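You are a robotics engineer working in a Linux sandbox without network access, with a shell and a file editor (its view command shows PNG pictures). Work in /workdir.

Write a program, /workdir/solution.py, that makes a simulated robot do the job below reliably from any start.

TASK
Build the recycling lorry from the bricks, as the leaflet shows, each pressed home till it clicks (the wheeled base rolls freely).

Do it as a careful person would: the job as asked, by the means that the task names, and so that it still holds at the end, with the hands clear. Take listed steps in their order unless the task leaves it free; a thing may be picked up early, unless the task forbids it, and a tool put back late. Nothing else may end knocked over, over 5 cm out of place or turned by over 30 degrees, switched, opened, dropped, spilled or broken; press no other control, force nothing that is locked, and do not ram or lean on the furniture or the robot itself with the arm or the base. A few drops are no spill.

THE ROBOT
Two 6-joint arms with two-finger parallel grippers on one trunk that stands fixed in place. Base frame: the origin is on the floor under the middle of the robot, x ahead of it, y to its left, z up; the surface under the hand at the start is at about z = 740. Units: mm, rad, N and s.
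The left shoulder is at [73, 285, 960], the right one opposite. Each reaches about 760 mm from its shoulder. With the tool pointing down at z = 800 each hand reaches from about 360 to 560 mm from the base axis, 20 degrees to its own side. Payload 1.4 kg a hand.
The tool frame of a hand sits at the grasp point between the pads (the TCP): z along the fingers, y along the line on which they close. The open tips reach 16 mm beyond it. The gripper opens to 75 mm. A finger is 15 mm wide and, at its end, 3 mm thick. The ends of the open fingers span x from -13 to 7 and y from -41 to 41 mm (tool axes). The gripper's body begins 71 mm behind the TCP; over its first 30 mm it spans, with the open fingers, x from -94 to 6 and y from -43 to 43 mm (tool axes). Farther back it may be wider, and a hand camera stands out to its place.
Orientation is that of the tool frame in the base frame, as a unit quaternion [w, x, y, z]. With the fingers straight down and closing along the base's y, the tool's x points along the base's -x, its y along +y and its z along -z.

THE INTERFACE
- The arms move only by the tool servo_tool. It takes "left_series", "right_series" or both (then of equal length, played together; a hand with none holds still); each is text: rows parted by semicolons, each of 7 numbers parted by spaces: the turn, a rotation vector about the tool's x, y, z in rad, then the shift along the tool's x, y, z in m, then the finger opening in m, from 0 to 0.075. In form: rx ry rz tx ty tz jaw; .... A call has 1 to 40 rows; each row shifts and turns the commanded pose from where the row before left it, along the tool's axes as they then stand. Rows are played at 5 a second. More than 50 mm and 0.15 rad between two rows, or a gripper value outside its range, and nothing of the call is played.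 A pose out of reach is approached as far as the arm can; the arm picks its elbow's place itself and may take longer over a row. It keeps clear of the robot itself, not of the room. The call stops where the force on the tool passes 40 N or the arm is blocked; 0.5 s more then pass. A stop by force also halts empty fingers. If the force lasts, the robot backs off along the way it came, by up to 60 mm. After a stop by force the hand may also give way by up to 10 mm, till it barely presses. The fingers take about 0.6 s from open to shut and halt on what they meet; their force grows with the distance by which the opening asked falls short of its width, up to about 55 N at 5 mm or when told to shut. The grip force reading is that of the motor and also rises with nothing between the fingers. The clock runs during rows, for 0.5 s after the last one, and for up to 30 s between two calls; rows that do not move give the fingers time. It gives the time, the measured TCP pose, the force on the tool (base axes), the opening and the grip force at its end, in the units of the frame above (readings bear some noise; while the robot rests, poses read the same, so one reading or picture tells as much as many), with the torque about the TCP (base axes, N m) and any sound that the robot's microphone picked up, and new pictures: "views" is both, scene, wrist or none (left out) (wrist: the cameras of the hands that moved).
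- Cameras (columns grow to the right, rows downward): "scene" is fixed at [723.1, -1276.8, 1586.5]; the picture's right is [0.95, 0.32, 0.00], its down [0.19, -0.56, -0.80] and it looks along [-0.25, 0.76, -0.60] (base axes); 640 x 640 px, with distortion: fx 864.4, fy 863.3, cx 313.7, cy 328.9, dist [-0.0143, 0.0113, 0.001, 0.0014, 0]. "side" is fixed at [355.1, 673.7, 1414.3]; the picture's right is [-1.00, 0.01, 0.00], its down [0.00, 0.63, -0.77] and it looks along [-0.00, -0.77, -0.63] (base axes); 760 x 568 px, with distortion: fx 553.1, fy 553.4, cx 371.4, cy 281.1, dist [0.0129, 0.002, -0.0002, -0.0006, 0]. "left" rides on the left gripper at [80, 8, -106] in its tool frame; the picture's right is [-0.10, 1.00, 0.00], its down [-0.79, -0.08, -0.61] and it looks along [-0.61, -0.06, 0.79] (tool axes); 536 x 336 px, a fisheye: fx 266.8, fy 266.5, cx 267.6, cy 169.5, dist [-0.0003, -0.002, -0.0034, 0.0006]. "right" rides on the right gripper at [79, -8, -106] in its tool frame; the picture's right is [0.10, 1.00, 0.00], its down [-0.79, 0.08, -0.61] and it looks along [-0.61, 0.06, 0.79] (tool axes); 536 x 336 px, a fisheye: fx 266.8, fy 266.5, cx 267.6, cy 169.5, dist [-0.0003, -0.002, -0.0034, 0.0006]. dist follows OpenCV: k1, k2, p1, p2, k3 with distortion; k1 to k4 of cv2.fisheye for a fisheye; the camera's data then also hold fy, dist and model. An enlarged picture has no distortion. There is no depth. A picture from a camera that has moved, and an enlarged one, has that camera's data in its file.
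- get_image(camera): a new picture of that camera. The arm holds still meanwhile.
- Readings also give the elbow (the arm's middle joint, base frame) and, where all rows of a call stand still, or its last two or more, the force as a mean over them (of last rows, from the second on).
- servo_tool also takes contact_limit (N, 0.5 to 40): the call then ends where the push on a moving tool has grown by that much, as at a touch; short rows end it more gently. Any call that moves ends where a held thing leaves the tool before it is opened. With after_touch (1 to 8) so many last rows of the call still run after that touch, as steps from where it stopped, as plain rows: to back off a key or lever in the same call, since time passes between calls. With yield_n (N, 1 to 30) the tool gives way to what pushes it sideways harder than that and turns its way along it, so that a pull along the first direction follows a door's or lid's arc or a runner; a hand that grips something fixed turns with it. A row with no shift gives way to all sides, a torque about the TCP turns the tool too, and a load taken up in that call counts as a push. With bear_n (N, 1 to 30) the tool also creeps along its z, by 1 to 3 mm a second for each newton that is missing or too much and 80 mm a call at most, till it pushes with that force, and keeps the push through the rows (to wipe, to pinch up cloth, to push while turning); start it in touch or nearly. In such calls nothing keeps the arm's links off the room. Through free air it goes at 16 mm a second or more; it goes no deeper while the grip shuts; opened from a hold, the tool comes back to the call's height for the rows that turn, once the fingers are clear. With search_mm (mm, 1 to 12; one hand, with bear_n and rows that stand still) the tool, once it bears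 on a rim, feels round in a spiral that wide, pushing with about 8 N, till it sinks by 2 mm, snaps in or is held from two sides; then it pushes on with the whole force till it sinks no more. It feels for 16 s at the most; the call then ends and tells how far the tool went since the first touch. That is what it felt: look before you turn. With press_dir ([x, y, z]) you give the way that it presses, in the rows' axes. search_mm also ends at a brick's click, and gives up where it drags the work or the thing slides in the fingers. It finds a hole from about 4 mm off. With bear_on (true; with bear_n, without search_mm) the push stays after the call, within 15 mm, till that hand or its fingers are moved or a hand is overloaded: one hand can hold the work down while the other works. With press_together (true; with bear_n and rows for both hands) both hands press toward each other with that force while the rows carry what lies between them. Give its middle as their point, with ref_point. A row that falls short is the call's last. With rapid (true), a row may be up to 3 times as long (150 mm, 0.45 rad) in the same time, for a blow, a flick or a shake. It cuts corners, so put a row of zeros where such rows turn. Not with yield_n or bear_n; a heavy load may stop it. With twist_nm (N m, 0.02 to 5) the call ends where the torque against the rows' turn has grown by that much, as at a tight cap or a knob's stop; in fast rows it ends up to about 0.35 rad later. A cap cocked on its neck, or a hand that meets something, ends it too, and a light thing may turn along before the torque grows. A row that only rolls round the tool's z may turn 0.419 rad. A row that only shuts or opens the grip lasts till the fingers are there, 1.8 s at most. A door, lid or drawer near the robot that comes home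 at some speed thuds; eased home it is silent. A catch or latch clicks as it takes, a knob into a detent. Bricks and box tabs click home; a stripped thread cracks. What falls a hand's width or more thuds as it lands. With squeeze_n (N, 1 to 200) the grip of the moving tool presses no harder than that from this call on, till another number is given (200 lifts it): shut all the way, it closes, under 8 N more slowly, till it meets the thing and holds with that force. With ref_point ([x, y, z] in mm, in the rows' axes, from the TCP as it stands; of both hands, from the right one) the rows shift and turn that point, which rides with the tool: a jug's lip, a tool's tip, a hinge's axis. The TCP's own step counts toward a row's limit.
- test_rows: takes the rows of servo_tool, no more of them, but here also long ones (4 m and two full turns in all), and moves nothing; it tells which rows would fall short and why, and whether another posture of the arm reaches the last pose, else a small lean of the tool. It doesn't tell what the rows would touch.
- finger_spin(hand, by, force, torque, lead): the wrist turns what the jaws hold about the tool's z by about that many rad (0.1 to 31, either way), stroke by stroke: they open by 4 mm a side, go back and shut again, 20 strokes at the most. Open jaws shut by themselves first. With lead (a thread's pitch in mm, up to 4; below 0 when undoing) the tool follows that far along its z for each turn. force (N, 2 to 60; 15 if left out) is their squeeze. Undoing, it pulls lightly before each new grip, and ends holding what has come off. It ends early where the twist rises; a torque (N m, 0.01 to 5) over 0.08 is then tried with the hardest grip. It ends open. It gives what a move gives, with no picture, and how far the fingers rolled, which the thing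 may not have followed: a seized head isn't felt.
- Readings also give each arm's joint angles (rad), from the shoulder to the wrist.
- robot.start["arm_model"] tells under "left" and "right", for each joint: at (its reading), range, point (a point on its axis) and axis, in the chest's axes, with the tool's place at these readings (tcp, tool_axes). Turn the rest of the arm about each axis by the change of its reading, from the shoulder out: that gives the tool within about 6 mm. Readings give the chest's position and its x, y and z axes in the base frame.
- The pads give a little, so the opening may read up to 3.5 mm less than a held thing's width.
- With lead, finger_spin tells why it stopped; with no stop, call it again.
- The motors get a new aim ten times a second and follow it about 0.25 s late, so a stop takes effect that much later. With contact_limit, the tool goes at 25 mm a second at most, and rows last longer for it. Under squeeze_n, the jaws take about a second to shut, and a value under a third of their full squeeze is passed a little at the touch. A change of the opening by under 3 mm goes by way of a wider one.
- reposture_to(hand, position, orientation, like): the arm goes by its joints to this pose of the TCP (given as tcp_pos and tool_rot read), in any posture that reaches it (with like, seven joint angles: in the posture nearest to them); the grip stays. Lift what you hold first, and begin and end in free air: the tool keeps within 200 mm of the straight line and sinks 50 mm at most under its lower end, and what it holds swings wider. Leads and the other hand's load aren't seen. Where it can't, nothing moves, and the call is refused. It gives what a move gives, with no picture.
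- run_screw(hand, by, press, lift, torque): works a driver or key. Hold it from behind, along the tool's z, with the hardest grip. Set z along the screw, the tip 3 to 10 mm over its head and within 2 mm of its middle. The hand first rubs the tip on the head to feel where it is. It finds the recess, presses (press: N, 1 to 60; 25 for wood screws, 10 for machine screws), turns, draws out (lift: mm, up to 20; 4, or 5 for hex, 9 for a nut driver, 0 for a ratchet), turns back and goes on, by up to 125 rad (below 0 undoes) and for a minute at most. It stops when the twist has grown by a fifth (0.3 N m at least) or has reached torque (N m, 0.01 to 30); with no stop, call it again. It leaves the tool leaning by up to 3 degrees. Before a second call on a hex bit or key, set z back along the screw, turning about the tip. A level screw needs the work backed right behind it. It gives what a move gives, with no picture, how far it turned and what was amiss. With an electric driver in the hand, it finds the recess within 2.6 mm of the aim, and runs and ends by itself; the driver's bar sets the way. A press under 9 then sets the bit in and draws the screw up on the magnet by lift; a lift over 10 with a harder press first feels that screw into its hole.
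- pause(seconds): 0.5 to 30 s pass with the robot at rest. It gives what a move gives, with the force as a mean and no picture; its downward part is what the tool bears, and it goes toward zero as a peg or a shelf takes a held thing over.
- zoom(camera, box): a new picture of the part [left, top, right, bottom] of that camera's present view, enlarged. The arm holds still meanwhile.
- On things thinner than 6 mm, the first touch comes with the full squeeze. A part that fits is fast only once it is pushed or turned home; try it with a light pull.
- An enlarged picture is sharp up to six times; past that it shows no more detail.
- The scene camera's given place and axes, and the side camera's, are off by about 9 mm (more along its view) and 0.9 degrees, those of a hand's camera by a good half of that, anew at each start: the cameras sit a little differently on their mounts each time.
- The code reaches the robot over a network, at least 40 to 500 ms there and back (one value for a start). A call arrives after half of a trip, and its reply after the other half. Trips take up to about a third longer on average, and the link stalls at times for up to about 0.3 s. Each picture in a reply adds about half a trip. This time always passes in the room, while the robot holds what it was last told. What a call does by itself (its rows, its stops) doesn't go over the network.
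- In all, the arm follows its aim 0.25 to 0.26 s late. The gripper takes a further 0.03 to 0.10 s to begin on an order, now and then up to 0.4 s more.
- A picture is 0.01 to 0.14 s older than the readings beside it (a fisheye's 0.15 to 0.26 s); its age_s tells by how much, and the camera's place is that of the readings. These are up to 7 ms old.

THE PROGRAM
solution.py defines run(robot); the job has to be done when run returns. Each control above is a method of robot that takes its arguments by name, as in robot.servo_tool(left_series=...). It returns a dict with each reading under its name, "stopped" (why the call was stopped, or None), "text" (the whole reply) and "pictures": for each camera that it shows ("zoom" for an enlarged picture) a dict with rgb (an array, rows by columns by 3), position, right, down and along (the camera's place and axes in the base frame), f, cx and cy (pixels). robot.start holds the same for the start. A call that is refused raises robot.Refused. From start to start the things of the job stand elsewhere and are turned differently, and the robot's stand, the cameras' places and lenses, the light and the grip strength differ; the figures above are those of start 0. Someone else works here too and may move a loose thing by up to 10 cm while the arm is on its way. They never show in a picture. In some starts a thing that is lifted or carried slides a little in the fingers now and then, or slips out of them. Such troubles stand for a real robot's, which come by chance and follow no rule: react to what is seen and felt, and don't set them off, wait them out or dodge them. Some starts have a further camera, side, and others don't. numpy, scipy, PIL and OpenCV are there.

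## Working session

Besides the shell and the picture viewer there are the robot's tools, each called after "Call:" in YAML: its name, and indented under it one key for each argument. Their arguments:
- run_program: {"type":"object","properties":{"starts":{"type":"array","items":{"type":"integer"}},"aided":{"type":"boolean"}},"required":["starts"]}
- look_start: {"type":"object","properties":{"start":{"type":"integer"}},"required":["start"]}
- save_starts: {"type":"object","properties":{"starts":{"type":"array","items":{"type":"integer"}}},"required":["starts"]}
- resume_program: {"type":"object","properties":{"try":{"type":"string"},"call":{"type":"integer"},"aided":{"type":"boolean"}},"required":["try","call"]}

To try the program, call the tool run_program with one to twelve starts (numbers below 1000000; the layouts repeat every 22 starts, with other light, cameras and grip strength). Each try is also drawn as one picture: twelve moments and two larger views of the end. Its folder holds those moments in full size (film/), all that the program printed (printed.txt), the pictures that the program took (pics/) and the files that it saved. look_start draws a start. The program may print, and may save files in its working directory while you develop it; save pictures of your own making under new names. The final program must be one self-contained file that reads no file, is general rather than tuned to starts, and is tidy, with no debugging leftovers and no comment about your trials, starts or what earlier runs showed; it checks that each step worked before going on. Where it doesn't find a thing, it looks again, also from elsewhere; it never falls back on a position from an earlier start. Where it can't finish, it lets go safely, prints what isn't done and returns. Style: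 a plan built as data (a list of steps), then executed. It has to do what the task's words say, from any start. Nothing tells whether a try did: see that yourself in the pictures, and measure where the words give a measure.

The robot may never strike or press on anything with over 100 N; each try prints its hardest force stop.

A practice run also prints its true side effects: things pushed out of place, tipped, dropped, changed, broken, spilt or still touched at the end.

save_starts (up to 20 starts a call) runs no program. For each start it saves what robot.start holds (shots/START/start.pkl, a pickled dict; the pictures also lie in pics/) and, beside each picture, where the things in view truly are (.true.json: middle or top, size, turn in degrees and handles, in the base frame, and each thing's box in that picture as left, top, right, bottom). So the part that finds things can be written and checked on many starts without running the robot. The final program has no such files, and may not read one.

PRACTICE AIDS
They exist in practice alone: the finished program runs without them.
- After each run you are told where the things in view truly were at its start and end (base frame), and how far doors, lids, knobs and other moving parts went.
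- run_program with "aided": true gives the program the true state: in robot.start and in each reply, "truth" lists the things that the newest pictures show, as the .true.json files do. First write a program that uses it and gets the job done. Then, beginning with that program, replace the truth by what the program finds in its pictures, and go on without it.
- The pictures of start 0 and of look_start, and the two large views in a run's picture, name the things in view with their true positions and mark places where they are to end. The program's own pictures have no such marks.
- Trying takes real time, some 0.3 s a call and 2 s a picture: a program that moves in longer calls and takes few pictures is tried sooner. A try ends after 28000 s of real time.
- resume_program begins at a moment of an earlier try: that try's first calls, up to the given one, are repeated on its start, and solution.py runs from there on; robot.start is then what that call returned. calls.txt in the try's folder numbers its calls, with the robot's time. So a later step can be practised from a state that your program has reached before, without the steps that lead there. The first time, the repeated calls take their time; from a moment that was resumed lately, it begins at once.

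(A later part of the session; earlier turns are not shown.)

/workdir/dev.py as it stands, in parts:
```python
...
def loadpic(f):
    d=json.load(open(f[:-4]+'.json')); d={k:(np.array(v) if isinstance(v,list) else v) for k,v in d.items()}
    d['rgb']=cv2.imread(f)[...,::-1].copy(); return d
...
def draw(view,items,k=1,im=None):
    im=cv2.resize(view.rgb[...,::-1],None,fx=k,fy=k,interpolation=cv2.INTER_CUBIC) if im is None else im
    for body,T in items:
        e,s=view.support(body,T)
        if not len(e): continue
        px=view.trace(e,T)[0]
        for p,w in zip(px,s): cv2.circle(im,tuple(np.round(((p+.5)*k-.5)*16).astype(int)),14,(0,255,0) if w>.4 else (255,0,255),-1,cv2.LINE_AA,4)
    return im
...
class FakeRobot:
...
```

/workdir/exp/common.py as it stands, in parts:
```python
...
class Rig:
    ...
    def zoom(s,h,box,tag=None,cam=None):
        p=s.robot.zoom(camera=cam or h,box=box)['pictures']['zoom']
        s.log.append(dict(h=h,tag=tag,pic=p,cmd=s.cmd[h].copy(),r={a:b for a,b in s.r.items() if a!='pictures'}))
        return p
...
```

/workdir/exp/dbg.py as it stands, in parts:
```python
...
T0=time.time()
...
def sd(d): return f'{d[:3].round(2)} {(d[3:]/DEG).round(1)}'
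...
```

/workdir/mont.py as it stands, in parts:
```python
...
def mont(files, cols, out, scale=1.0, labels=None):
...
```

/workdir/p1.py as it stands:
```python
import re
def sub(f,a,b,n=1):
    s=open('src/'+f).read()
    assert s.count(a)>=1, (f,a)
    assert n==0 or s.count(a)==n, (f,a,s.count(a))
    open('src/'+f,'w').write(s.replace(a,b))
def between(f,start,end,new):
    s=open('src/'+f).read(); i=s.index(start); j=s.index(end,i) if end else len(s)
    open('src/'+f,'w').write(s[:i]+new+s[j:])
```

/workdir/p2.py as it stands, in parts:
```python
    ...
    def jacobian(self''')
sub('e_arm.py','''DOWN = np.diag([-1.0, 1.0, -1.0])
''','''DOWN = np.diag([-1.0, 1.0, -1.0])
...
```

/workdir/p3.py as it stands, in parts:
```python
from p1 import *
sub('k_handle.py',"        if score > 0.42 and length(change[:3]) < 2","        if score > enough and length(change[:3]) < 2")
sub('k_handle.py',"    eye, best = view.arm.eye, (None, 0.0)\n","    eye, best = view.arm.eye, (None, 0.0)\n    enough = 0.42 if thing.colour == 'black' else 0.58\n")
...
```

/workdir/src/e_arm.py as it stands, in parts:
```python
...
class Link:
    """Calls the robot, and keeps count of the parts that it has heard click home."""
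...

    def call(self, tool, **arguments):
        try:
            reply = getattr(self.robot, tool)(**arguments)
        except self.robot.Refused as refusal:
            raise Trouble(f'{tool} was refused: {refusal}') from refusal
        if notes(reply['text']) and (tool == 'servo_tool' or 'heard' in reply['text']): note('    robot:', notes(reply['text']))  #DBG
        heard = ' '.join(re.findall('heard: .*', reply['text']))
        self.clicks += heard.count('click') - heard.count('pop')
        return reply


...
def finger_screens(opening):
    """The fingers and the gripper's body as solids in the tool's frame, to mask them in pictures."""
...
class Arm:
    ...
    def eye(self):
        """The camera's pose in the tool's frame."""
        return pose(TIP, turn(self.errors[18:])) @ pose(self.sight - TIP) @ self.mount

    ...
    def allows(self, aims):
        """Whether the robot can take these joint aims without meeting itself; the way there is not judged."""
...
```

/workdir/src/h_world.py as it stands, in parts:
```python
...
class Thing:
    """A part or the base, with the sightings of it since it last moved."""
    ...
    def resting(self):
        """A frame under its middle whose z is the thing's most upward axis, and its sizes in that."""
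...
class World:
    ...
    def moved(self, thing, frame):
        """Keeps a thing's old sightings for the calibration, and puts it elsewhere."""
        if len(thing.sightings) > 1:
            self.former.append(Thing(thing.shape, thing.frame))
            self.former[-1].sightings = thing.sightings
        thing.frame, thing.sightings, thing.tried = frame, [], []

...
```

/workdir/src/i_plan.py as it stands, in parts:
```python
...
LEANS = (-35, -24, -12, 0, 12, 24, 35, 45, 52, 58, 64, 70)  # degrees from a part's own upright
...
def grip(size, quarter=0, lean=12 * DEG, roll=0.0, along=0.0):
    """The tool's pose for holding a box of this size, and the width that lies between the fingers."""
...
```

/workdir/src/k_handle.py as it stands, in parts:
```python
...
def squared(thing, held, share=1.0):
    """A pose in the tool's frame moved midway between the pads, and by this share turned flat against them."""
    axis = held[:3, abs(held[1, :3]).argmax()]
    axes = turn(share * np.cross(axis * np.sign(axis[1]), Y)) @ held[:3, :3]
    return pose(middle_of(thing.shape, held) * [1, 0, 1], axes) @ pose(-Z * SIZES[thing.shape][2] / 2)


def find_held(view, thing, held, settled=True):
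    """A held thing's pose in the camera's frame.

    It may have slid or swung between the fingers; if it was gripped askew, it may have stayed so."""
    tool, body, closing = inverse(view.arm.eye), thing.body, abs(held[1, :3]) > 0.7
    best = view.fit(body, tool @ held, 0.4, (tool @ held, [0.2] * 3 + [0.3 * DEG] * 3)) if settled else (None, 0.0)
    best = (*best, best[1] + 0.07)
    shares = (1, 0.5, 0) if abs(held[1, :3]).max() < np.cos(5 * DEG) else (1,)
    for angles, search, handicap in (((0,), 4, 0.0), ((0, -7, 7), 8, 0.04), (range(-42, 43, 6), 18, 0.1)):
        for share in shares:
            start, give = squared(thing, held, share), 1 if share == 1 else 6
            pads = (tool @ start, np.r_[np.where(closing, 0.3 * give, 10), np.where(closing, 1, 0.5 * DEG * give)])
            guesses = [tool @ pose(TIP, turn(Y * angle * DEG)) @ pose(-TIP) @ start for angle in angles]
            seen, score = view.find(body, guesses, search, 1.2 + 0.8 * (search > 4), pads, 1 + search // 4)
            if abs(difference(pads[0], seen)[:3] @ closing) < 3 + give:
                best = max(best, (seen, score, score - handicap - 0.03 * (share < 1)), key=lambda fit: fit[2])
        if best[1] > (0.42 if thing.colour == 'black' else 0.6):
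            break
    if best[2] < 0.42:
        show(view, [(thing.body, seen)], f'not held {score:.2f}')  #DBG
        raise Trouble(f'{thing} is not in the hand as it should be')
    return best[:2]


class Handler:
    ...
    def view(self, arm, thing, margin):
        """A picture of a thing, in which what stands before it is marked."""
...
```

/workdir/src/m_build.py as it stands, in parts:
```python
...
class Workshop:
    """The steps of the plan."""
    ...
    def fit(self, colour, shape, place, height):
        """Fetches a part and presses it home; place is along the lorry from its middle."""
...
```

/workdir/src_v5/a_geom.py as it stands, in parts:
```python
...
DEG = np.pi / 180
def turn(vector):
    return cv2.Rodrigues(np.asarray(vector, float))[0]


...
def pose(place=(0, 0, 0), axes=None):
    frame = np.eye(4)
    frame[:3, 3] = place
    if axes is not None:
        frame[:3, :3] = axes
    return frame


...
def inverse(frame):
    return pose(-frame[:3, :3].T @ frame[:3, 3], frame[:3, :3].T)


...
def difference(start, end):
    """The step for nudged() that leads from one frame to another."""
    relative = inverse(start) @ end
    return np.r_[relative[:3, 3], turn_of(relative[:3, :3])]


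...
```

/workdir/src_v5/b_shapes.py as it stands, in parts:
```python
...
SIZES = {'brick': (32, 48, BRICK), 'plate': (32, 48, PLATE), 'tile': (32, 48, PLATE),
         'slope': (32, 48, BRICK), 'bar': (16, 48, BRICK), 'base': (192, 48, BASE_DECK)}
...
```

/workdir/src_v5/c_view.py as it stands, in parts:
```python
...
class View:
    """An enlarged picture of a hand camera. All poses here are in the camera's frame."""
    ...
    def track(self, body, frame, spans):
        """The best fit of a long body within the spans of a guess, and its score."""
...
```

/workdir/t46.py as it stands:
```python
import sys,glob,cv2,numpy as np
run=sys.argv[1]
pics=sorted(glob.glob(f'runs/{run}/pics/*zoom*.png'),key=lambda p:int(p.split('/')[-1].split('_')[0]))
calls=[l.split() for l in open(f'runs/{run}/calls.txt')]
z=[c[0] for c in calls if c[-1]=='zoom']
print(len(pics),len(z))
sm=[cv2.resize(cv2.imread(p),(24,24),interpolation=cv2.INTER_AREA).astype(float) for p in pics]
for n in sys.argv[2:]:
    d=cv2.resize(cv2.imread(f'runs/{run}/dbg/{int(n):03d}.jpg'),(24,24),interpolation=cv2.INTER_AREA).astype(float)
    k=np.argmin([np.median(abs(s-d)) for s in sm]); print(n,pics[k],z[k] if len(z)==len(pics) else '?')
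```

```bash
cd /workdir; python t46.py 030_start147 18 23 28; cat > t60.py <<'EOF'
from dev import *
import subprocess
st=pickle.load(open('shots/15/start.pkl','rb'))
arm=Workshop(FakeRobot(st)).world.arms[1]; arm.sight=np.array([4.85,-3.79,1.45])
ims=[]
for line in subprocess.check_output('python t46.py 030_start147 18 23 28 35',shell=True,text=True).strip().split('\n'):
    f=re.search(r'\S*zoom.png',line)[0]; f=f if f.startswith('runs') else 'runs/030_start147/pics/'+f
    v=View(loadpic(f)); v.arm=arm; v.screens.append((finger_screens(47).moved(inverse(arm.eye)),1.5))
    t=Thing('base',np.eye(4))
    for q,roll,along in itertools.product((0,2),(8,-8),(0,-45,45)):
        tool=grip(SIZES['base'],q,35*DEG,roll*DEG,along)[0]
        if abs(tool[:3,2]-[.57,-.11,-.81]).max()>.03: continue
        try: S,sc=find_held(v,t,inverse(tool),False); print(f[-14:],along,round(sc,2),sd(difference(inverse(tool),arm.eye@S)))
        except Trouble: print(f[-14:],along,'no'); continue
        if along==0: cv2.imwrite(f'v/s{len(ims)}.png',draw(v,[(t.body,S)])); ims.append(f'v/s{len(ims)}.png')
mont(ims or ['runs/030_start147/dbg/018.jpg'],4,'v/a.png',0.55)
EOF
python t60.py; rm -rf dbg
```

```text
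188 188
18 runs/030_start147/pics/256_zoom.png 222
23 runs/030_start147/pics/275_zoom.png 239
28 runs/030_start147/pics/293_zoom.png 256Traceback (most recent call last):
  File "/workdir/t60.py", line 7, in <module>
    f=re.search(r'\S*zoom.png',line)[0]; f=f if f.startswith('runs') else 'runs/030_start147/pics/'+f
      ~~~~~~~~~~~~~~~~~~~~~~~~~~~~~~^^^
TypeError: 'NoneType' object is not subscriptable
```

View /workdir/v/a.png

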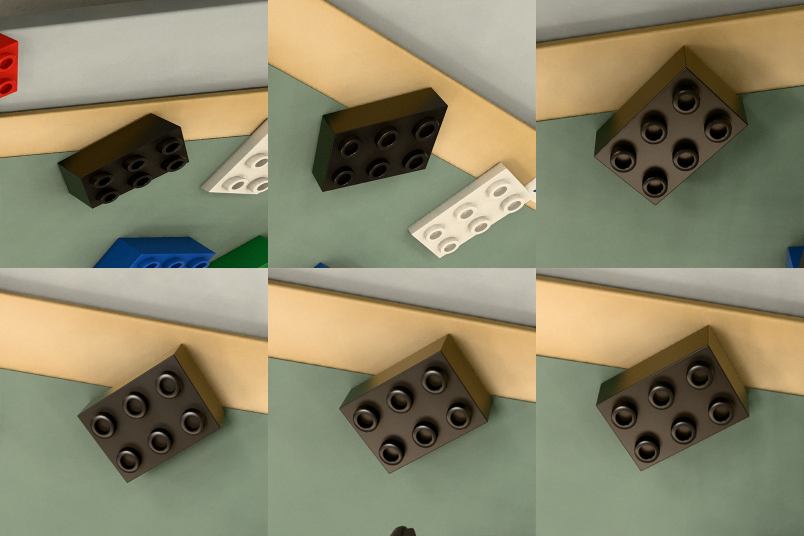

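```bash
cd /workdir; sed -i "s/.strip().split('\\\\n'):/.strip().split('\\\\n')[1:]:/" t60.py; python t60.py; rm -rf dbg
```

```text
s/256_zoom.png 0 0.53 [0.98 2.28 0.34] [ 0.1  0.2 -0.1]
s/256_zoom.png -45 no
s/256_zoom.png 45 0.52 [-2.08  2.42  0.49] [ 0.2  0.3 -0. ]
s/275_zoom.png 0 no
s/275_zoom.png -45 no
s/275_zoom.png 45 0.52 [-2.98  1.83 -2.19] [0.3 0.2 0.2]
s/293_zoom.png 0 0.55 [-2.11  1.95 -0.63] [-0.2  0.2  0.1]
s/293_zoom.png -45 no
s/293_zoom.png 45 no
s/316_zoom.png 0 no
s/316_zoom.png -45 no
s/316_zoom.png 45 no
```

View /workdir/v/a.png

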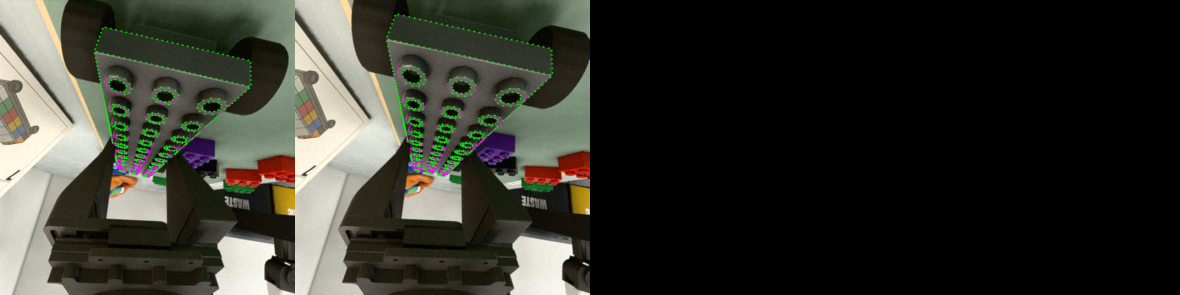

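```bash
cd /workdir; cat > q1.py <<'EOF'
from p1 import *
f='k_handle.py'
between(f,"    best = view.fit(body, tool @ held, 0.4,","    for angles, search, handicap",'''    shares, fits = (1, 0.5, 0) if abs(held[1, :3]).max() < np.cos(5 * DEG) else (1,), [(None, 0.0)]
    if settled:
        fits.append(view.fit(body, tool @ held, 0.4, (tool @ held, [0.2] * 3 + [0.3 * DEG] * 3)))
    elif thing.shape == 'base':
        fits += [view.track(body, tool @ squared(thing, held, share), (6, 4, 4, 2 * DEG)) for share in shares]
    best = max(((*fit, fit[1] + 0.07) for fit in fits), key=lambda fit: fit[2])
''')
sub(f,"(0.42 if thing.colour == 'black' else 0.6)","{'black': 0.42, 'dark grey': 0.5}.get(thing.colour, 0.6)")
EOF
python q1.py; python t60.py; rm -rf dbg;  W=150 ./lg.sh 030_start134 0 999 'trim\|cmp\|peck\|slots' | awk '/===== orange bar/{p=1} p' | head -60
```

```text
s/256_zoom.png 0 0.53 [0.99 2.39 0.26] [ 0.2  0.2 -0. ]
s/256_zoom.png -45 0.4 [-7.47  2.93 -0.91] [ 0.3  0.1 -0.2]
s/256_zoom.png 45 0.52 [-2.12  2.43  0.5 ] [0.2 0.3 0. ]
s/275_zoom.png 0 0.54 [ 0.08  2.07 -2.28] [0.3 0.1 0.2]
s/275_zoom.png -45 0.4 [ 3.29  1.69 -2.51] [-0.   0.2 -0. ]
s/275_zoom.png 45 0.52 [-2.89  1.82 -2.17] [0.2 0.2 0.3]
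s/293_zoom.png 0 0.55 [-2.1   2.04 -0.52] [-0.2  0.1  0.2]
s/293_zoom.png -45 0.41 [ 1.27  1.66 -0.74] [-0.   0.2 -0.2]
s/293_zoom.png 45 0.54 [-5.06  1.93 -0.47] [-0.   0.2  0.2]
s/316_zoom.png 0 0.52 [-1.79  1.72 -1.89] [-0.1  0.  -0.2]
s/316_zoom.png -45 0.38 [ 6.14  1.39 -4.08] [0.  0.2 0.1]
s/316_zoom.png 45 0.53 [-4.93  2.04 -2.05] [ 0.1  0.4 -0.1]
[207] ===== orange bar 88.0 76.80000000000001 [304.5 -460.4 749.] yaw 71.9 up [-0.1 -0.] cpu 161 wall 2886
[207] direct 0.0
[208] sight 14 0.86 [-0.81 1.01 0.02] [-1.9 -0.7 0.3]
[209] watch 0.78 [0.32 -0.98 0.4] [0. -0.3 0.2]
[209] at grip [-0.11 1.57 -2.25] force [0.9 0.6 -0.3]
[210] watch 0.8 [0.2 -0.35 0.07] [-0. -0. -0.]
[210] at grip [1.1 0.47 -0.6] force [0.4 0.1 -1.]
[211] held 0.78 [-0.29 -0.28 0.08] [-0. -0.1 -0.5] opening 46.8
[211] tips [1.75 0.29 5.04] lean -12
[215] pressed 14 0 False [0.8 0.11 2.38] [0.5 -0.4 0.2] F [-0.2 -0.1 2.5]
[216] pressed 18 0 False [0.8 0.11 2.22] [0.6 -0.8 0.4] F [3.1 1.2 5.4]
[217] pressed 22 8 False [0.82 0.06 2.38] [0.5 -1.2 0.4] F [2.8 0.8 2.9]
[218] pressed 26 10 False [0.85 0. 2.44] [0.6 -1.8 0.4] F [-1. 0.1 4.4]
[219] pressed 30 12 False [0.86 -0.05 2.58] [0.5 -2.4 0.3] F [0.8 0.3 3.7]
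[220] sight 6 0.78 [-0.14 -0.23 1.12] [0. -0. -0.1]
[220] DONE home False 17 off berth [-25.52 1.17 2.53] [0.5 -0.2 -1.4]
[221] sight 14 0.83 [1.86 -1.2 -0.77] [-0.6 0.1 0.4]
[222] sight 5 0.0 [4.32 -0.66 -1.02] [-5.6 -6.5 -4.]
[223] sight 30 0.0 [1.11 0.23 -20.92] [0.6 -0.7 -0.1]
[223] TROUBLE the orange bar is not where it was
[223] direct inf
[223] TROUBLE no way was found to take the orange bar
[223] direct inf
[223] shift with left 3.1 3.5 width 48.0 64.0 tool z [0.61 -0.11 -0.79]
[224] sight 14 0.87 [2.23 -1.98 -3.44] [0.2 0. -0.9]
[225] watch 0.7 [-0.75 -1.01 -0.56] [-0.4 -0.2 -0.1]
[225] at grip [-0.78 0.44 1.01] force [-2.8 2.1 0.]
[226] TROUBLE the orange bar is not in the hand as it should be
[226] direct inf
[226] shift with left 5.6 6.2 width 48.0 57.0 tool z [0.7 -0.12 -0.71]
[227] sight 14 0.88 [0.57 2.23 -1.23] [-0.8 0.3 0.2]
[228] watch 0.81 [-1.3 -0.85 -0.5] [0.3 -0. -0.]
[228] at grip [-0.32 -2.64 0.7] force [3.8 -2.8 0.6]
[229] watch 0.8 [-0.24 -0.63 0.1] [-0.3 0.1 -0.2]
[229] at grip [-0.13 -0.35 0.51] force [1.6 -1.9 -0.8]
[230] TROUBLE the orange bar is not in the hand as it should be
[230] direct inf
[230] shift with left 6.6 7.3 width 48.0 57.0 tool z [0.7 -0.12 -0.71]
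[231] sight 14 0.87 [-0.36 0.33 -1.58] [-0.7 0. 0.1]
[232] watch 0.8 [0.9 0.72 -1.1] [0.2 0.1 0.]
[232] at grip [-0.51 -1.05 1.87] force [-1.5 1.4 0.4]
[233] TROUBLE the orange bar is not in the hand as it should be
[233] direct inf
[233] shift with left 10.6 11.4 width 48.0 57.0 tool z [0.7 -0.12 -0.71]
[234] sight 14 0.87 [-0.77 0.31 -1.3] [-0.9 0. -0.1]
[235] watch 0.81 [0.16 0.47 -0.65] [-0.1 -0. 0.]
[235] at grip [-0.67 -2.04 0.57] force [2.2 -1.9 0.6]
[236] TROUBLE the orange bar is not in the hand as it should be
[236] direct inf
[236] shift with left 13.5 14.1 width 48.0 57.0 tool z [0.7 -0.12 -0.71]
[237] sight 14 0.87 [-0.31 1.31 -0.93] [0. 0.1 0.1]
[238] watch 0.8 [1.45 0.26 -0.13] [-0.1 -0.2 -0.1]
[238] at grip [-1.14 -2.27 2.68] force [1.7 -1.6 2.]
[239] watch 0.8 [-0.23 -0.88 0.65] [0. 0.1 0.1]
[239] at grip [-1.98 -2.07 0.49] force [-3.8 2.6 -0.3]
[240] watch 0.8 [0.7 -0.23 0.32] [-0.1 -0.1 -0.1]
[240] at grip [1.56 0.21 0.52] force [0.2 0.3 1.]
[241] TROUBLE the orange bar is not in the hand as it should be
[241] direct inf
[241] shift with left 13.4 14.1 width 48.0 57.0 tool z [0.7 -0.12 -0.71]
```

```bash
cd /workdir; grep "sight left" runs/030_start134/log.txt; cat > t61.py <<'EOF'
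from dev import *
import subprocess
st=pickle.load(open('shots/2/start.pkl','rb'))
arm=Workshop(FakeRobot(st)).world.arms[0]; arm.sight=np.array([float(v) for v in re.search(r'sight left \d \[(.*)\]',open('runs/030_start134/log.txt').read())[1].split()])
ims=[]
for line,z in zip(subprocess.check_output('python t46.py 030_start134 226 230 233 236',shell=True,text=True).strip().split('\n')[1:],([.61,-.11,-.79],)+([.7,-.12,-.71],)*3):
    f=re.search(r'\S*zoom.png',line)[0]
    v=View(loadpic(f)); v.arm=arm; v.screens.append((finger_screens(47).moved(inverse(arm.eye)),1.5)); best=(0,None)
    for s in (1,-1):
      t=Thing('bar',pose([0,0,0],turn(Y*s*np.pi/2))); frame,size=t.resting()
      for q,lean,roll in itertools.product((0,2),LEANS,(10,-10)):
        tool=inverse(t.frame)@frame@grip(size,q,lean*DEG,roll*DEG,0)[0]
        if abs(tool[:3,2]-z).max()>.03: continue
        try: S,sc=find_held(v,t,inverse(tool),False); print(f[-14:],lean,roll,round(sc,2),sd(difference(inverse(tool),arm.eye@S))); best=max(best,(sc,S),key=lambda a:a[0])
        except Trouble: print(f[-14:],lean,roll,'no'); continue
    cv2.imwrite(f'v/s{len(ims)}.png',draw(v,[(t.body,best[1])] if best[0] else [])); ims.append(f'v/s{len(ims)}.png')
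mont(ims,4,'v/a.png',0.5)
EOF
python t61.py; rm -rf dbg
```

```text
[0] sight left 3 [-0.71 -2.74  5.27]
s/898_zoom.png 52 10 0.63 [ 0.8   0.06 -0.35] [-0.3 -1.  -0.2]
s/914_zoom.png 45 10 0.77 [-1.07  0.34 -0.19] [-0.6 -0.2 -1.1]
s/929_zoom.png 45 10 0.78 [0.56 0.22 0.47] [-0.2 -0.2 -0.8]
s/943_zoom.png 45 10 0.77 [-0.8   0.32  1.51] [-0.  -0.4 -0.5]
```

View /workdir/v/a.png

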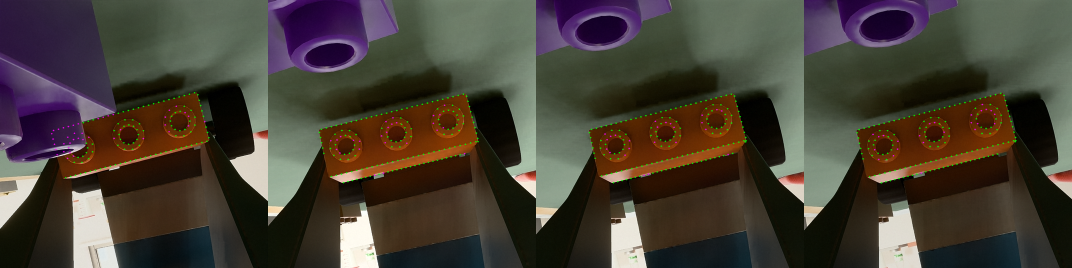

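```bash
cd /workdir; cat > q1.py <<'EOF'
from p1 import *
sub('e_arm.py',"""    def call(self, tool, **arguments):
""","""    def call(self, tool, **arguments):
        if time.time() - T0 > 4500: raise RuntimeError('wall time')  #DBG
""")
EOF
python q1.py; ./build.sh; rm -rf src_v6; cp -r src src_v6
df -h /workdir | tail -1
```

```text
2379 solution.py
/dev/vda        252G  9.9G   72G  13% /
```

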